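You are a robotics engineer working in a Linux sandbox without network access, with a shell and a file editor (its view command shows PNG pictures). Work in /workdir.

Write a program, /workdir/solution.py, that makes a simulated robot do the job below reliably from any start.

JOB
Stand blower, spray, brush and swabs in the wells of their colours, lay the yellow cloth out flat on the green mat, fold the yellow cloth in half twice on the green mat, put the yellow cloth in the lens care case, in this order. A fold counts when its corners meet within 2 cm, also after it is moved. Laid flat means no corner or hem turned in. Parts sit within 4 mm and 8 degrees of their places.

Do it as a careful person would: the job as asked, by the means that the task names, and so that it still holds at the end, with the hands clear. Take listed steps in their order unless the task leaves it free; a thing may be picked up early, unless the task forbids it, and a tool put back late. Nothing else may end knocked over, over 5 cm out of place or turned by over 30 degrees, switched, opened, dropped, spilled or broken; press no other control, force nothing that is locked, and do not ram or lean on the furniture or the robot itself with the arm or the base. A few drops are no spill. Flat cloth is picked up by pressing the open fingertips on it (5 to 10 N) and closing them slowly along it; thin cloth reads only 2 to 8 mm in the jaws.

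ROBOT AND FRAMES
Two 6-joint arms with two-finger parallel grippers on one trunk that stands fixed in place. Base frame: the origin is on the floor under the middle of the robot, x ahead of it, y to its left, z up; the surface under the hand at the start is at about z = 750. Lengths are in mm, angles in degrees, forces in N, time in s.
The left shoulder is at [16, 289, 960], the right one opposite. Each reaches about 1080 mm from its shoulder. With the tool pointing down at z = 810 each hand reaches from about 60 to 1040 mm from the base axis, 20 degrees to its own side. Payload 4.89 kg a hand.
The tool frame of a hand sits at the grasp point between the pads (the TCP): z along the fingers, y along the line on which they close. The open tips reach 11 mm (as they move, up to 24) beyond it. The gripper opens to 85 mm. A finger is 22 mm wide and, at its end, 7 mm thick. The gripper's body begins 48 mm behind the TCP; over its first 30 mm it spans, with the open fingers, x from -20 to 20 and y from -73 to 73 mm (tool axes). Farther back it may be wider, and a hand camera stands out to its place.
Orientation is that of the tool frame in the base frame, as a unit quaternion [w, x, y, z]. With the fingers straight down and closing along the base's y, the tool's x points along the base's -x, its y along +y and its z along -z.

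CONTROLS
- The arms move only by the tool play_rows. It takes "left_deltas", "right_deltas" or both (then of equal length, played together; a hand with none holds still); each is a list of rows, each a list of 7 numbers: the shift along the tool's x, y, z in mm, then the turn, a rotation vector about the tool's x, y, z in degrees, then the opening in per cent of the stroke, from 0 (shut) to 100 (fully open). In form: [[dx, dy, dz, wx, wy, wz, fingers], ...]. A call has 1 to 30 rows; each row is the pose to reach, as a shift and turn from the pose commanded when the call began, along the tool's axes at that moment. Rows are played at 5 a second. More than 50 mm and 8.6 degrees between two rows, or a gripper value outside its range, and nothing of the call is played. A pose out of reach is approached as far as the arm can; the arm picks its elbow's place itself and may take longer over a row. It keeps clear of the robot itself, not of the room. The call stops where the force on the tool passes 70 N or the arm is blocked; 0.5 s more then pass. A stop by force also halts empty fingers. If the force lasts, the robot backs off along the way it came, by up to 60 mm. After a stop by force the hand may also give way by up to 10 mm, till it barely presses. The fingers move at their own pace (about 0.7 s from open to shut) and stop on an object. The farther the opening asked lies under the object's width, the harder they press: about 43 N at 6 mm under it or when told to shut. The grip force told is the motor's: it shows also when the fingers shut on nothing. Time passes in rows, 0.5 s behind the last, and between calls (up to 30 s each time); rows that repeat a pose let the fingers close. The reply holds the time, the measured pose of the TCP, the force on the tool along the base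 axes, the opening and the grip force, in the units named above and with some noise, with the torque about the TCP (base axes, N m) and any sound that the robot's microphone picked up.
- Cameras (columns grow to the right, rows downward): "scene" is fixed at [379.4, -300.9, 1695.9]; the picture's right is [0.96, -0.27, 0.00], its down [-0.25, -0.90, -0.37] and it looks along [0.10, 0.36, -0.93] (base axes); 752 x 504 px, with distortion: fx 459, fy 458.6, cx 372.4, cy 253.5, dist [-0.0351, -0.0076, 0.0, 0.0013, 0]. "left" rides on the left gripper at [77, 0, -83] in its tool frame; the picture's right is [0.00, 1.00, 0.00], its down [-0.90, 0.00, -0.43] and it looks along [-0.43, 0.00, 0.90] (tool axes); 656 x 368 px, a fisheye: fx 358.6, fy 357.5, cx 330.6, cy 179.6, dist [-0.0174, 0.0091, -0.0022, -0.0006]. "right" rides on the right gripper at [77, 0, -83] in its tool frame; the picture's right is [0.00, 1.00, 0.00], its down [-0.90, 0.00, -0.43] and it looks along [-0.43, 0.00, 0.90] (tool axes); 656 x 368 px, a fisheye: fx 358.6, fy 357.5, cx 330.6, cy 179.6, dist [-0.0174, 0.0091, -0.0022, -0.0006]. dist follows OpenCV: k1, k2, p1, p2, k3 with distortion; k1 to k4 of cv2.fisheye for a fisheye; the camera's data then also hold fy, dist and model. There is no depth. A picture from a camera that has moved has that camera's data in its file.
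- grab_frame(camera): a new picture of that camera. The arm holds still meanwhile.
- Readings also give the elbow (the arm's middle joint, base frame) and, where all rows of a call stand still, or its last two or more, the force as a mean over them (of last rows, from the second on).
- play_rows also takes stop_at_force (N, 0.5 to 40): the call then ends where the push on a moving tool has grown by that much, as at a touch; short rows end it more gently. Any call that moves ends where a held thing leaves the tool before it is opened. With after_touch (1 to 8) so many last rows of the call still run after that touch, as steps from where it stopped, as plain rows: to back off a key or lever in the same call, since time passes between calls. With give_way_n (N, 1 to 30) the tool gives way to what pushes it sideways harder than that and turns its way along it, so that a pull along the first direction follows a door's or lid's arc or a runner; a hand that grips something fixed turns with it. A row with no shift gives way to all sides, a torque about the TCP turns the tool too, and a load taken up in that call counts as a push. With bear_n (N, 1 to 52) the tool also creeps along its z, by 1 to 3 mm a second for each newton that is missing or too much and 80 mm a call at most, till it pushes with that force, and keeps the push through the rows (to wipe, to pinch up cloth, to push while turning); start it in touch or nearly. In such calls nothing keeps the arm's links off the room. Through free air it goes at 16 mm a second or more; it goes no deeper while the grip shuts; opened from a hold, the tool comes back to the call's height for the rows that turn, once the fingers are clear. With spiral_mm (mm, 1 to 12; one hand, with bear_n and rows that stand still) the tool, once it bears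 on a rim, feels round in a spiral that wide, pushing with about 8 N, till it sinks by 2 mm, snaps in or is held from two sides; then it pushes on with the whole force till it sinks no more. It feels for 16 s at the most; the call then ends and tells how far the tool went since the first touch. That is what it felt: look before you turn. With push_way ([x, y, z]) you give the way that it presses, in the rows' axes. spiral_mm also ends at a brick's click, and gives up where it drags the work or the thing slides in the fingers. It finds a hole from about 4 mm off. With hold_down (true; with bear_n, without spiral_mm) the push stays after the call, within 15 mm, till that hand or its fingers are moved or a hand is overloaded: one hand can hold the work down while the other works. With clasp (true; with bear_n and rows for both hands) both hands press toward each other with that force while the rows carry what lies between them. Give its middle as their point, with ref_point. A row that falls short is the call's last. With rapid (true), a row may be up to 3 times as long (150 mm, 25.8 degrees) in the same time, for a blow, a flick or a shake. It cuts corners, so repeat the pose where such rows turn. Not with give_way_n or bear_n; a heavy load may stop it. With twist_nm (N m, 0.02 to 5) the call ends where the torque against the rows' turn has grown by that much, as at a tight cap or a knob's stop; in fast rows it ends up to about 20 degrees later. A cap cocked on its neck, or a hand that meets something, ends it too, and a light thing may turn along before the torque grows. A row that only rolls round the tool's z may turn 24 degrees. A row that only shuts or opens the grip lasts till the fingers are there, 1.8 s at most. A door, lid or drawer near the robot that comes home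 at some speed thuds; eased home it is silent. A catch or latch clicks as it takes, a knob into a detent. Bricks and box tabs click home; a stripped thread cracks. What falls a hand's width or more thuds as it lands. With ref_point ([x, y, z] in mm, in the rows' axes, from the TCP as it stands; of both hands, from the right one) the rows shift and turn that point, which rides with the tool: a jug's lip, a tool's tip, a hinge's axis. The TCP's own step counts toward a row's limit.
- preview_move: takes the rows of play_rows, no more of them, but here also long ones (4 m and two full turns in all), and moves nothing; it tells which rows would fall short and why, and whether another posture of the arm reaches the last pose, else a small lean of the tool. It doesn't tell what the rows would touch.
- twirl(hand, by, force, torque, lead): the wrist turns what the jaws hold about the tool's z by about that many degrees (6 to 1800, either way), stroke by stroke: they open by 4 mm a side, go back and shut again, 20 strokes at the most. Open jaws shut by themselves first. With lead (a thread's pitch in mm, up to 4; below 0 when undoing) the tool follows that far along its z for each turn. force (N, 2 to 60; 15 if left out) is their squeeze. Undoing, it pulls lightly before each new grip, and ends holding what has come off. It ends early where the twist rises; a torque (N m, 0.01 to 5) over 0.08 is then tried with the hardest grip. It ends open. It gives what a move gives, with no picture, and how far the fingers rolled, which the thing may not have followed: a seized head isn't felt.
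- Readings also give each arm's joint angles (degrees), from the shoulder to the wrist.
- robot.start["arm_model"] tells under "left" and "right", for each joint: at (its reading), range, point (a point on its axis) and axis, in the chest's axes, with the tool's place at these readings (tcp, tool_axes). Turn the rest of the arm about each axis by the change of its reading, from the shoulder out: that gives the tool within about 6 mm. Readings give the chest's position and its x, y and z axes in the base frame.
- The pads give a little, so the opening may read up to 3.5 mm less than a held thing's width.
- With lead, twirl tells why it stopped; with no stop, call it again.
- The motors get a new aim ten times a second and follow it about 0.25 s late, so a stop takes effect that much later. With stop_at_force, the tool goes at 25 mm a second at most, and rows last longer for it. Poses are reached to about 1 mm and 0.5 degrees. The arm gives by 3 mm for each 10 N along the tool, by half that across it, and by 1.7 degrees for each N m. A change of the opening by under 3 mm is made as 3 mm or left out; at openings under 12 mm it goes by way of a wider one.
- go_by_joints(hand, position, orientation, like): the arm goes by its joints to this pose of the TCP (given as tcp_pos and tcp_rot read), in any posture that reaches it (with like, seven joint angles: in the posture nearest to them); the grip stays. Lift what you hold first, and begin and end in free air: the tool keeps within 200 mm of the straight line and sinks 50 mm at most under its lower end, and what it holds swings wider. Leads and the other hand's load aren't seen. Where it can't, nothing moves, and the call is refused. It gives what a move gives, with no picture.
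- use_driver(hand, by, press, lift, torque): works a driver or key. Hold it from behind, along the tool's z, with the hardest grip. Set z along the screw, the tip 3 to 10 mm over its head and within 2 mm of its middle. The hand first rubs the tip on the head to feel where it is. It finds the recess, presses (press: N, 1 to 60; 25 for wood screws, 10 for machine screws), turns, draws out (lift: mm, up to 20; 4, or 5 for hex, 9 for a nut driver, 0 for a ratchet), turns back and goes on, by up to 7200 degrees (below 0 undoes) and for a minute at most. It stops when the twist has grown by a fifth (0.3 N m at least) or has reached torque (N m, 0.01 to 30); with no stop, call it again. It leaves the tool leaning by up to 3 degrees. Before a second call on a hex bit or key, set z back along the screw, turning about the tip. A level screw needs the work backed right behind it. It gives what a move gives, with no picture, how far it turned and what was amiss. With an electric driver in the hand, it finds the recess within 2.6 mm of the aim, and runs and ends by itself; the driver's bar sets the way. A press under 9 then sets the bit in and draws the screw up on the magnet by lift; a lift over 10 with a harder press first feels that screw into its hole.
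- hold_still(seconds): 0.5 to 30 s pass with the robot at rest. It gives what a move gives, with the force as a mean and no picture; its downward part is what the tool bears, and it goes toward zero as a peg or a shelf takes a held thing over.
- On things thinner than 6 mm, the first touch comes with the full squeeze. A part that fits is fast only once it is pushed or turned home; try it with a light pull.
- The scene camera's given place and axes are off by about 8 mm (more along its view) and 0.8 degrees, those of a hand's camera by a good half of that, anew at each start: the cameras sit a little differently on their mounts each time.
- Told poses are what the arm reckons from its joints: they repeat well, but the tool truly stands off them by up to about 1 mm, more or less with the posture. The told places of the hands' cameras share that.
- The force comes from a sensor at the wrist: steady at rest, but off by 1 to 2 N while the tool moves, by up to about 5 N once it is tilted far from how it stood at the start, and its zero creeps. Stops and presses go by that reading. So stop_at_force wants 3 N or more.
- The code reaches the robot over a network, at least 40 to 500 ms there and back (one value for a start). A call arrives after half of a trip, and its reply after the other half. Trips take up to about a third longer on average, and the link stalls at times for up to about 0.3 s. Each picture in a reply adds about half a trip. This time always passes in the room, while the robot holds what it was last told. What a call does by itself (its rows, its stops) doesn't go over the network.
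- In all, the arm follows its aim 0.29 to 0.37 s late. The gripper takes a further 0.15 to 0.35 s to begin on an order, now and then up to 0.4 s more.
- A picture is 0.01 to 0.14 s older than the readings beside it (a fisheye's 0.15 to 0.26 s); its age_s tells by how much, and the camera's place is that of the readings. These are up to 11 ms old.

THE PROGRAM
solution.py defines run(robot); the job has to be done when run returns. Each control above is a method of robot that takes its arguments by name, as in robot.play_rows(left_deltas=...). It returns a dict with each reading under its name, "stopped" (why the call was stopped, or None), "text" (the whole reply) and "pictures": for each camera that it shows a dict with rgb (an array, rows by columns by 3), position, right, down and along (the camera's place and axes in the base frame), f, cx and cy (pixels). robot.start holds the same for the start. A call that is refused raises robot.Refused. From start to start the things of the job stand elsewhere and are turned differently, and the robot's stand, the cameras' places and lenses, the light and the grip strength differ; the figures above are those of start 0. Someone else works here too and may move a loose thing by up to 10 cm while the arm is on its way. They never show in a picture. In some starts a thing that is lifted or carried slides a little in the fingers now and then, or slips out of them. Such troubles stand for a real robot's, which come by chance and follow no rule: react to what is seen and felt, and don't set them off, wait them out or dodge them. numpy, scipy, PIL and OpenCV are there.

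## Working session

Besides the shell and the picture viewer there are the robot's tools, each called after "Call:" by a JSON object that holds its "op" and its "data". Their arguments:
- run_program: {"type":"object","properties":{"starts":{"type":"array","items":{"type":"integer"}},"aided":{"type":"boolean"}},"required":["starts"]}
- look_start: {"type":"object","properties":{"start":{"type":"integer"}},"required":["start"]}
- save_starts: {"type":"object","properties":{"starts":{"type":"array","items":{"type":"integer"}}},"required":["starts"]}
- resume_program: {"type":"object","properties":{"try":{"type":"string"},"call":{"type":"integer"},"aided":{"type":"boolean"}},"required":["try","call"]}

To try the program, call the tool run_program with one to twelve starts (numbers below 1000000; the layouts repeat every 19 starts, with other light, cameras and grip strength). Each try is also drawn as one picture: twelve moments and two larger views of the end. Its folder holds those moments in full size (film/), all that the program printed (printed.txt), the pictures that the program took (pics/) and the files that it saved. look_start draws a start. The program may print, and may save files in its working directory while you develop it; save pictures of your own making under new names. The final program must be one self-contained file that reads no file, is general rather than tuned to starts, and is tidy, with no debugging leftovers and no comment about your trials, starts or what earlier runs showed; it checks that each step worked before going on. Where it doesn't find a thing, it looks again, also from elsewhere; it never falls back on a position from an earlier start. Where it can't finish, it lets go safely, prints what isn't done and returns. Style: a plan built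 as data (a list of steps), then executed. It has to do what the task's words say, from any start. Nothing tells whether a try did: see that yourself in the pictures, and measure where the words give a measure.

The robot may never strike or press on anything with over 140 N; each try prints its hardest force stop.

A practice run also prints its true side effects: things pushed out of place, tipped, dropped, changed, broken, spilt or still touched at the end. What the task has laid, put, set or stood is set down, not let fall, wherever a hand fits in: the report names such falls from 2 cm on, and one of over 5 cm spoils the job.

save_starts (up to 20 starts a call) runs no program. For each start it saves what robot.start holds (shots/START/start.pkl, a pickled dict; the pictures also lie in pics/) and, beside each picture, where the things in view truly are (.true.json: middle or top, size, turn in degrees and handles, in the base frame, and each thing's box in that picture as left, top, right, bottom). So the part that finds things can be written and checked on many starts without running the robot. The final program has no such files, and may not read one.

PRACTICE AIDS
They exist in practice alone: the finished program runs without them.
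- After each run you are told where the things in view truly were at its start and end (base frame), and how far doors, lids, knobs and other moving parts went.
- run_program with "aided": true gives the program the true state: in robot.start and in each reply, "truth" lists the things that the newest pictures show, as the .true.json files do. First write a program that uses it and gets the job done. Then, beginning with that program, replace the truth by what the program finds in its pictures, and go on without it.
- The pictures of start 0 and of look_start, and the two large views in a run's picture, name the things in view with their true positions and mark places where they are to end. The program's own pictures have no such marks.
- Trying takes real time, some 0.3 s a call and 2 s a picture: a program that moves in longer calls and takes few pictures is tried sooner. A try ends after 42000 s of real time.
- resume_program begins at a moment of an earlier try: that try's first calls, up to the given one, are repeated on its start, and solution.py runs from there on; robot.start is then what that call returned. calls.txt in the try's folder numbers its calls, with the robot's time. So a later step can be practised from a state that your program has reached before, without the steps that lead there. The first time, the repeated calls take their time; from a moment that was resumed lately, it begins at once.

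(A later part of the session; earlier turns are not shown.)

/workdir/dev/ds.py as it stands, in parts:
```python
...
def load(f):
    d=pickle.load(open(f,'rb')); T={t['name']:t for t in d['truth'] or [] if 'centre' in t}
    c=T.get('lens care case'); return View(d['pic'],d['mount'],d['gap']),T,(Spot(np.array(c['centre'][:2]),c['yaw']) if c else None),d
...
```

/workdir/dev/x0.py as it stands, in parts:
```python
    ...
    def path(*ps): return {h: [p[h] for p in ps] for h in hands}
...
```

View /tmp/m.jpg

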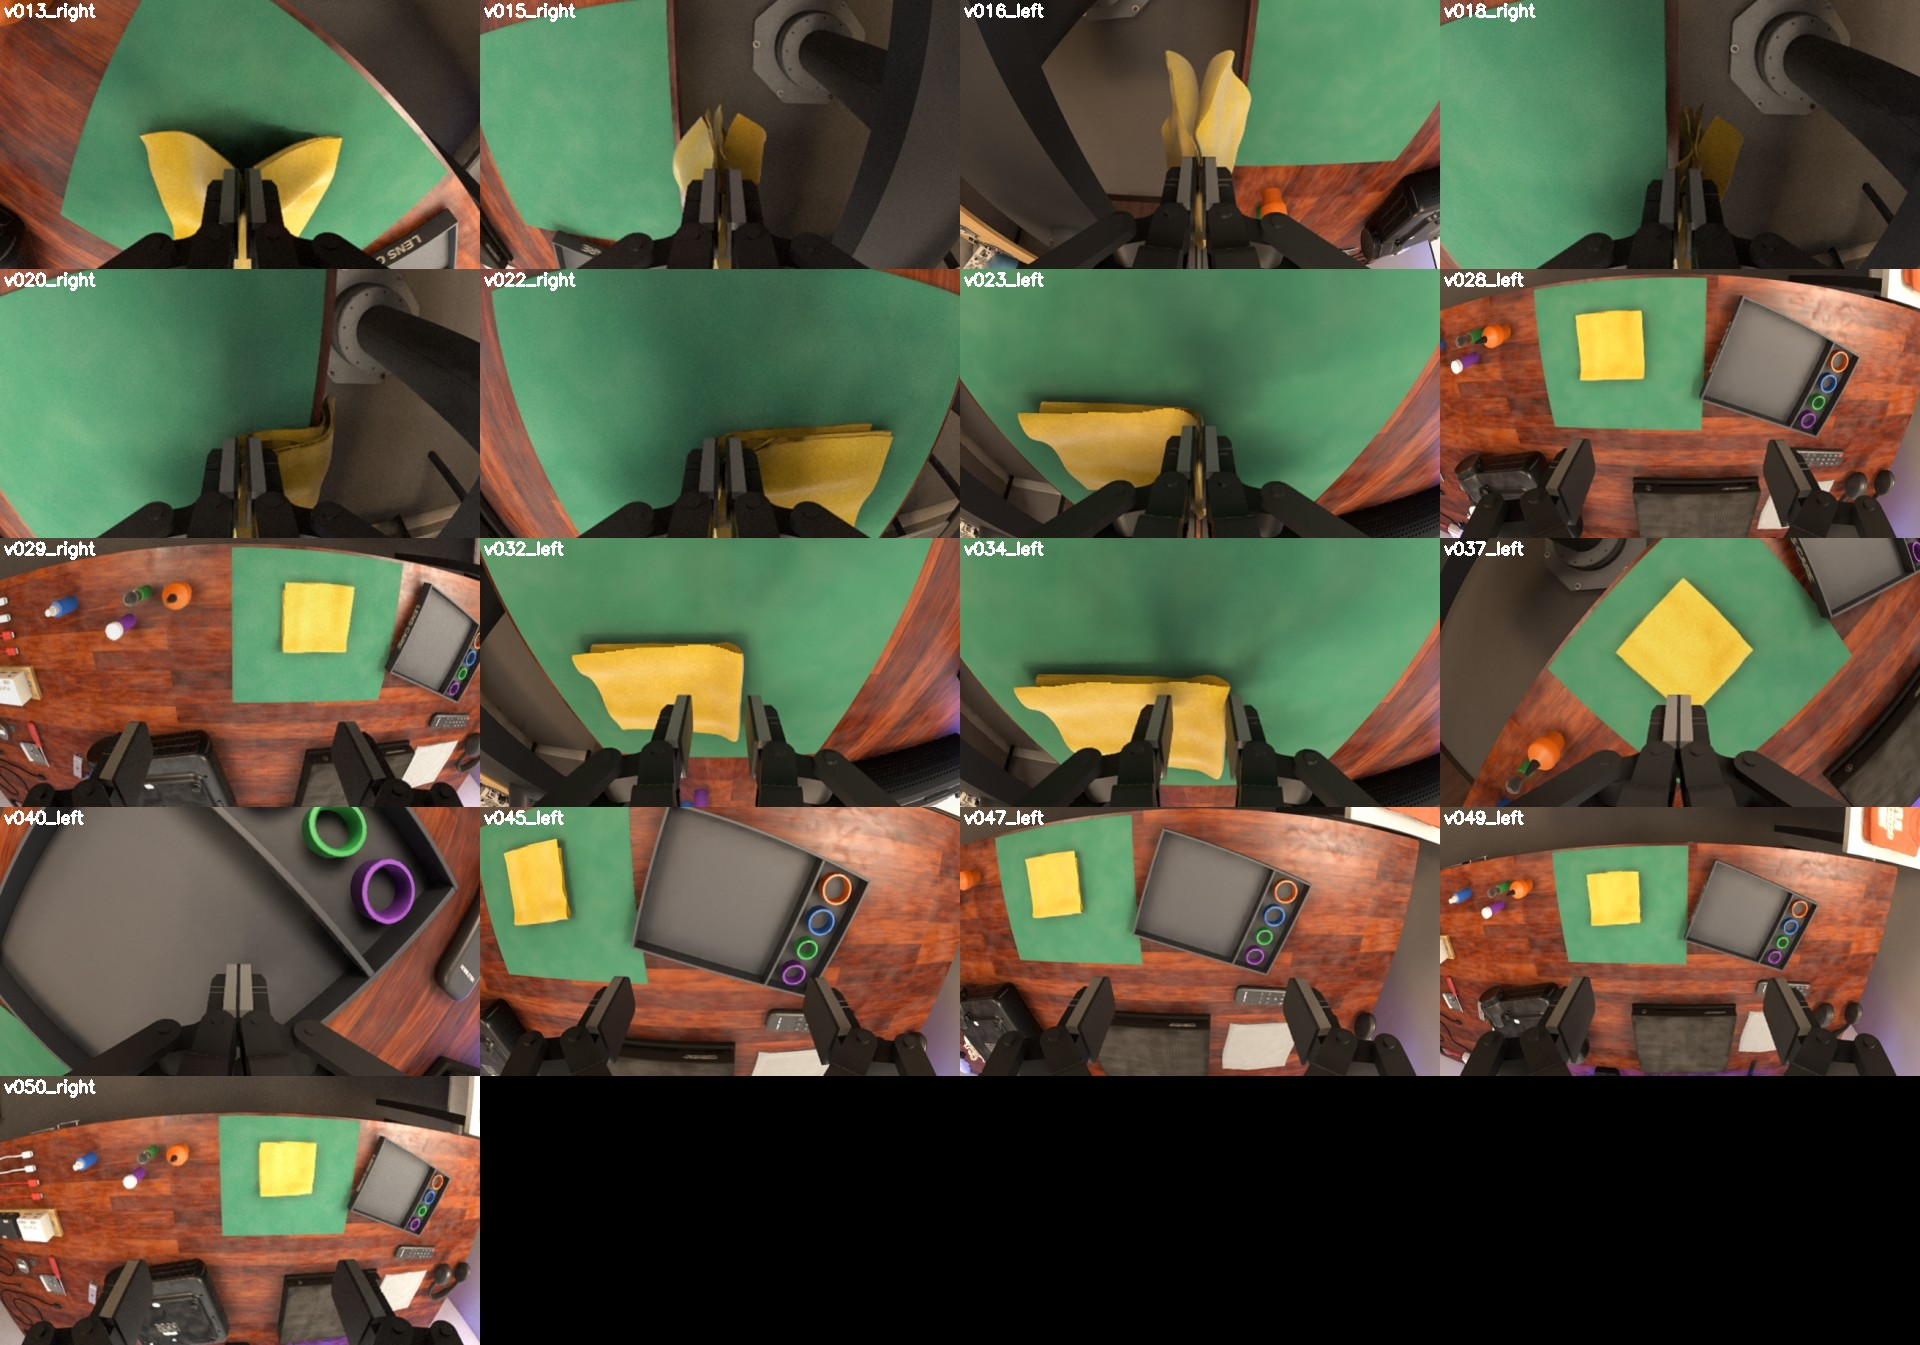

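```bash
cd /workdir
python - <<'EOF'
import sys; sys.path.insert(0,'/workdir'); import truth as tr, numpy as np
for s in range(19):
    t=tr.load(s)
    if s==0: print(type(t), list(t)[:20] if isinstance(t,dict) else t[0])
    break
EOF
sed -n '/^class Bench/,/^# ------.*items\|^def take_item\|^def stand_item/p' dev/src/40_items.py | head -60; grep -n "^def \|^class \|^# ---" dev/src/40_items.py; cat dev/src/90_main.py
```

```text
<class 'dict'> ['lens care case', 'orange air blower', 'blue spray bottle', 'green lens brush', 'purple swab tube', 'yellow cloth', 'green mat_top', 'lens care case_top', 'tilt foot', 'lens cap', 'focus ring', 'rubber foot', 'projector', 'console power button', 'dust filter']
class Bench:
    """The robot and what is known of the things before it."""

    def __init__(self, robot):
        self.rig = Rig(robot)
        self.mat = None
        self.case = None
        self.case_home = None
        self.loose = {}     # item name -> where it stands on the table
        self.stood = []     # the items in their wells
        self.heap = np.zeros((0, 2))
        self.cloth = None
        self.ridge = 0      # which hem of the cloth was held last: 1 the far one, -1 the near one
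        self.busy = None    # the hand that carries an item

    def on_mat(self, x, y):
        return self.mat.middle + turned([x, y], self.mat.angle)

    def idle_gap(self, hand):
        return self.rig.aim[hand].gap if hand == self.busy else OPEN

    def rest_pose(self, hand):
        return Pose(np.array([340.0, OUTWARD[hand] * 520, 1030.0]), 0.0, self.idle_gap(hand))

    def park(self, *hands):
        rig = self.rig
        away = [hand for hand in hands if norm(rig.aim[hand].pos - self.rest_pose(hand).pos) > 10]
        if away:
            rig.move({hand: rig.over(hand, self.rest_pose(hand), CLEAR_Z) for hand in away})

    def within_reach(self, hand, pose):
        """A pose, drawn toward the shoulder as far as needed."""
        for _ in range(40):
            if self.rig.reaches(hand, pose):
                break
            pose = pose._replace(pos=pose.pos + at(unit(heading(self.rig.shoulder[hand] - pose.pos)), 0) * 10)
        return pose

    def look(self, hand, pose):
        pose = pose._replace(gap=self.idle_gap(hand))
        self.rig.go(hand, *self.rig.over(hand, pose, CLEAR_Z), hold=2)
        return self.rig.view(hand)

    def look_at(self, hand, xy, height, yaw=0.0):
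        """A view with a place in the middle of the part of the picture that the fingers leave free."""
        return self.look(hand, self.within_reach(hand, camera_over(xy, height, yaw, 0.3 * (height - TABLE_Z))))

    def overview(self):
        """Views of the whole work place, from the scene camera and from both hands."""
        rig = self.rig
        self.park(*HANDS)
        views = [rig.view('scene')]
        for hand in HANDS:
            views.append(self.look_at(hand, self.on_mat(0, OUTWARD[hand] * 280), 1150))
        return views


def survey(bench):
    """Finds the mat, measures how the cameras sit, then finds the case, the items and the cloth."""
    rig = bench.rig
3:# ---------------------------------------------------------------- the work place
9:class Bench:
66:def survey(bench):
95:def take_stock(bench, views, near, half):
106:def in_case(bench, xy):
110:def locate_case(bench, hand, view=None):
122:# ---------------------------------------------------------------- standing the items
124:def obstacles(bench, but=None):
132:def hand_clearance(bench, xy, yaw, but=None):
139:def grasp_yaw(bench, hand, item, place, liked):
147:def carry_path(bench, item, start, goal):
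170:def holds(rig, hand, item):
174:def backed(pose, length):
179:def seize(bench, hand, item, grip):
192:def let_go(bench, hand, item):
200:def put_down(bench, hand, item):
206:def set_down(bench, hand, item):
215:def room_at(bench, item, xy):
222:def mat_places(bench):
226:def free_spot(bench, item):
232:def nearest_hand(bench, xy):
236:def tug_cloth_off(bench, hand, item):
256:def pick_item(bench, hand, item, liked_yaw):
283:def well_poses(bench, hand, item):
295:def lower_into(rig, hand, mouth):
311:def put_in_well(bench, hand, item):
341:def stands_in_well(bench, hand, item):
355:def stand_item(bench, item):
379:def check_items(bench):
393:def clear_hands(bench):
404:# ---------------------------------------------------------------- fallen items
406:def sight_item(bench, item, near=None):
422:def grip_on(bench, item, sight, yaw, lean):
431:def erecting(bench, hand, item, sight):
446:def finger_rooms(bench, grip):
453:def roll_aside(bench, hand, item, sight, way):
462:def fetch(bench, item, sight):
491:def set_upright(bench, item):
528:# ---------------------------------------------------------------- making room on the mat
533:def free_table(views, case, near):
541:def slide_case(bench, goal):
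574:def make_room(bench):
605:def case_back(bench):


# ---------------------------------------------------------------- the plan

# again: the step to go back to when this one finds the cloth out of shape.
Step = namedtuple('Step', 'name action again', defaults=[None])
MAKE_ROOM = 'make room on the mat'
PLAN = [
    Step('look over the table', survey),
    *[Step(f'stand the {item.name} in its well', functools.partial(stand_item, item=item)) for item in ITEMS],
    Step(MAKE_ROOM, make_room),
    Step('check the items before the cloth', check_items),
    Step('lay the cloth out flat', lay_flat, MAKE_ROOM),
    Step('fold the cloth in half', fold_once, MAKE_ROOM),
    Step('fold the cloth in half again', fold_again, MAKE_ROOM),
    Step('put the cloth in the case', pack, MAKE_ROOM),
    Step('put the case back in its place', case_back),
    Step('check the items', check_items),
    Step('check the cloth', check_packed, MAKE_ROOM),
]
SETBACKS = 4


def execute(bench, plan):
    """Does the steps in their order and tells the names of those that are not done."""
    names = [step.name for step in plan]
    index, setbacks = 0, 0
    while index < len(plan):
        step = plan[index]
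        try:
            step.action(bench)
            note('DONE', step.name); save_state(bench, str(index))
            index += 1
        except (Spoiled, Slipped, Blocked) as mishap:
            note('SETBACK', step.name, repr(mishap), traceback.format_exc()[-400:])
            if not isinstance(mishap, Spoiled):
                give_up_hold(bench)
            setbacks += 1
            if setbacks > SETBACKS:
                break
            index = names.index(step.again or step.name)
        except (Trouble, bench.rig.robot.Refused) as trouble:
            print(f'Cannot {step.name}: {trouble}')
            break
    return names[index:]


def run(robot):
    bench = Bench(robot)
    undone = execute(bench, PLAN)
    with contextlib.suppress(Trouble, Slipped, Blocked, robot.Refused):
        if undone:
            give_up_hold(bench)
            case_back(bench)
        bench.park(*HANDS)
    print('Not done: ' + '; '.join(undone) if undone else 'The job is done.')
```

```bash
cd /workdir; ls dev dev/src; wc -l dev/src/*.py; cat dev/mk.sh; cat dev/devhooks.py
```

```text
dev:
a1.py
a2.py
a3.py
a4.py
a5.py
a6.py
a7.py
base0.py
cl0.py
cm.py
counter
crop.py
cz.py
devhooks.py
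ds.py
e1.py
e10.py
e11.py
e12.py
e13.py
e14.py
e15.py
e16.py
e17.py
e18.py
e19.py
e2.py
e20.py
e21.py
e22.py
e23.py
e24.py
e25.py
e3.py
e4.py
e5.py
e6.py
e7.py
e8.py
e9.py
it.py
lg.sh
lib.py
lib0.py
mk.sh
mock.py
mont.py
mounts5.pkl
old_50_cloth_017.py
pv.py
sh.sh
src
src_022
src_023
src_024
src_025
vis0.py
x0.py
x1.py
z.py

dev/src:
10_camera.py
20_vision.py
30_motion.py
40_items.py
50_cloth.py
90_main.py
   219 dev/src/10_camera.py
   541 dev/src/20_vision.py
   179 dev/src/30_motion.py
   608 dev/src/40_items.py
   573 dev/src/50_cloth.py
    56 dev/src/90_main.py
  2176 total
#!/bin/bash
cd /workdir/dev; cat src/*.py devhooks.py > lib.py
if [ $# -gt 0 ]; then cat lib.py "$@" > ../solution.py; fi


# ---- dev hooks
import os, pickle, time, traceback
np.set_printoptions(precision=2, suppress=True, linewidth=250, legacy='1.25')
T0 = time.time()
DEV = {'calls': 0, 't': 0, 'log': None, 'truth': None}
def note(*a):
    if DEV['log']: print(f"[{DEV['calls']} {DEV['t']:.1f}|{time.time()-T0:.0f}]", *[round(float(x), 2) if isinstance(x, (float, np.floating)) else x for x in a], file=DEV['log'], flush=True)
class Spy:
    def __init__(s, r): s.r = r; s.start = r.start; s.Refused = r.Refused; DEV['log'] = open('log.txt', 'w'); DEV['truth'] = r.start.get('truth')
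    def __getattr__(s, n):
        def f(**k):
            rep = getattr(s.r, n)(**k); DEV['calls'] += 1; DEV['t'] = rep.get('time_s', DEV['t'])
            if 'truth' in rep: DEV['truth'] = rep['truth']
            return rep
        return f
_view = Rig.view
def _spyview(s, camera):
    v = _view(s, camera); note('view', camera)
    pickle.dump({'pic': dict(v.picture), 'mount': s.mounts.get(camera), 'gap': s.width(camera) if camera in HANDS else 85., 'aim': {h: tuple(s.aim[h]) for h in HANDS}, 'truth': DEV['truth']}, open(f"v{DEV['calls']:03d}_{camera}.pkl", 'wb'))
    return v
Rig.view = _spyview
def truth(name, top=False):
    for t in DEV['truth'] or []:
        if t['name'] == name and ('top' in t) == top: return t
def ct(tag=''):
    t = truth('yellow cloth')
    if t is None: return None
    oc = np.array(t['own_corners']); note('TRUE', tag, oc.astype(int).tolist(), 'open', t['lies_open'], 'top', t['top_z'], 'sides', norm(oc - np.roll(oc, -1, 0)).round().tolist()); return oc
def save_state(b, tag):
    d = {k: v for k, v in b.__dict__.items() if k != 'rig'}
    d = {k: (('Spot', tuple(v)) if isinstance(v, Spot) else ('Cloth', tuple(v._replace(corners=[tuple(c) for c in v.corners]))) if isinstance(v, Cloth) else [i.name for i in v] if k == 'stood' else v) for k, v in d.items()}
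    pickle.dump({'bench': d, 'mounts': b.rig.mounts, 'aim': {h: tuple(b.rig.aim[h]) for h in HANDS}, 'shoulder': b.rig.shoulder, 'readings': {k: v for k, v in b.rig.readings.items() if k != 'pictures'}}, open(f"state_{tag}.pkl", 'wb')); note('STATE', tag)
def load_state(robot, path):
    d = pickle.load(open(path, 'rb')); r = robot.start
    robot.start = {**d['readings'], **r}
    b = Bench(robot)
    for k, v in d['bench'].items():
        setattr(b, k, Spot(*v[1]) if isinstance(v, tuple) and v[0] == 'Spot' else Cloth(*v[1])._replace(corners=[Corner(*c) for c in v[1][1]]) if isinstance(v, tuple) and v[0] == 'Cloth' else [i for i in ITEMS if i.name in v] if k == 'stood' else v)
    b.rig.mounts = d['mounts']; b.rig.aim = {h: Pose(*d['aim'][h]) for h in HANDS}
    return b
START = int(os.getcwd().split('start')[-1].split('_')[0]) if 'start' in os.getcwd() else -1
ROUNDS = 8
def note_cloth(c):
    oc = ct('seen')
    note('outline', 'area', c.area / CLOTH_SIDE**2, c.middle, c.size, c.angle, [(k.tip.astype(int).tolist(), int(k.angle), round(float(k.rise), 1), -1 if oc is None else int(norm(oc[:, :2] - k.tip).min())) for k in c.corners])
def spy(rig, h):
    aim = rig.aim[h]; rig.view(h); rig.aim[h] = aim
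V = dict(allow=2, drag=40, along=False, press=38, force=7, expose=10, slant=35, bias=3, fold_in=7, hem_in=3.5, lean=20, take=(22, 6))
def peek(b, tag):
    b.rig.view('scene'); return ct(tag)
def gaps(oc):
    if oc is None: return None
    return [int(round(norm(oc[i] - oc[j]))) for i, j in itertools.combinations(range(4), 2)]
def inspect(b, spots, tag, level=MAT_Z):
    """spots: hand -> (xy, yaw)"""
    rig = b.rig
    for h in HANDS:
        if h not in spots: b.park(h)
    for back, height in ((110, 150), (45, 170)):
        rig.move({h: rig.over(h, camera_over(xy, level + height, yaw, back), 850) for h, (xy, yaw) in spots.items()}, hold=2)
        for h in spots: rig.view(h); note('INSPECT', tag, h, xy_list(spots[h][0]))
def xy_list(p): return [round(float(x), 1) for x in p]
```

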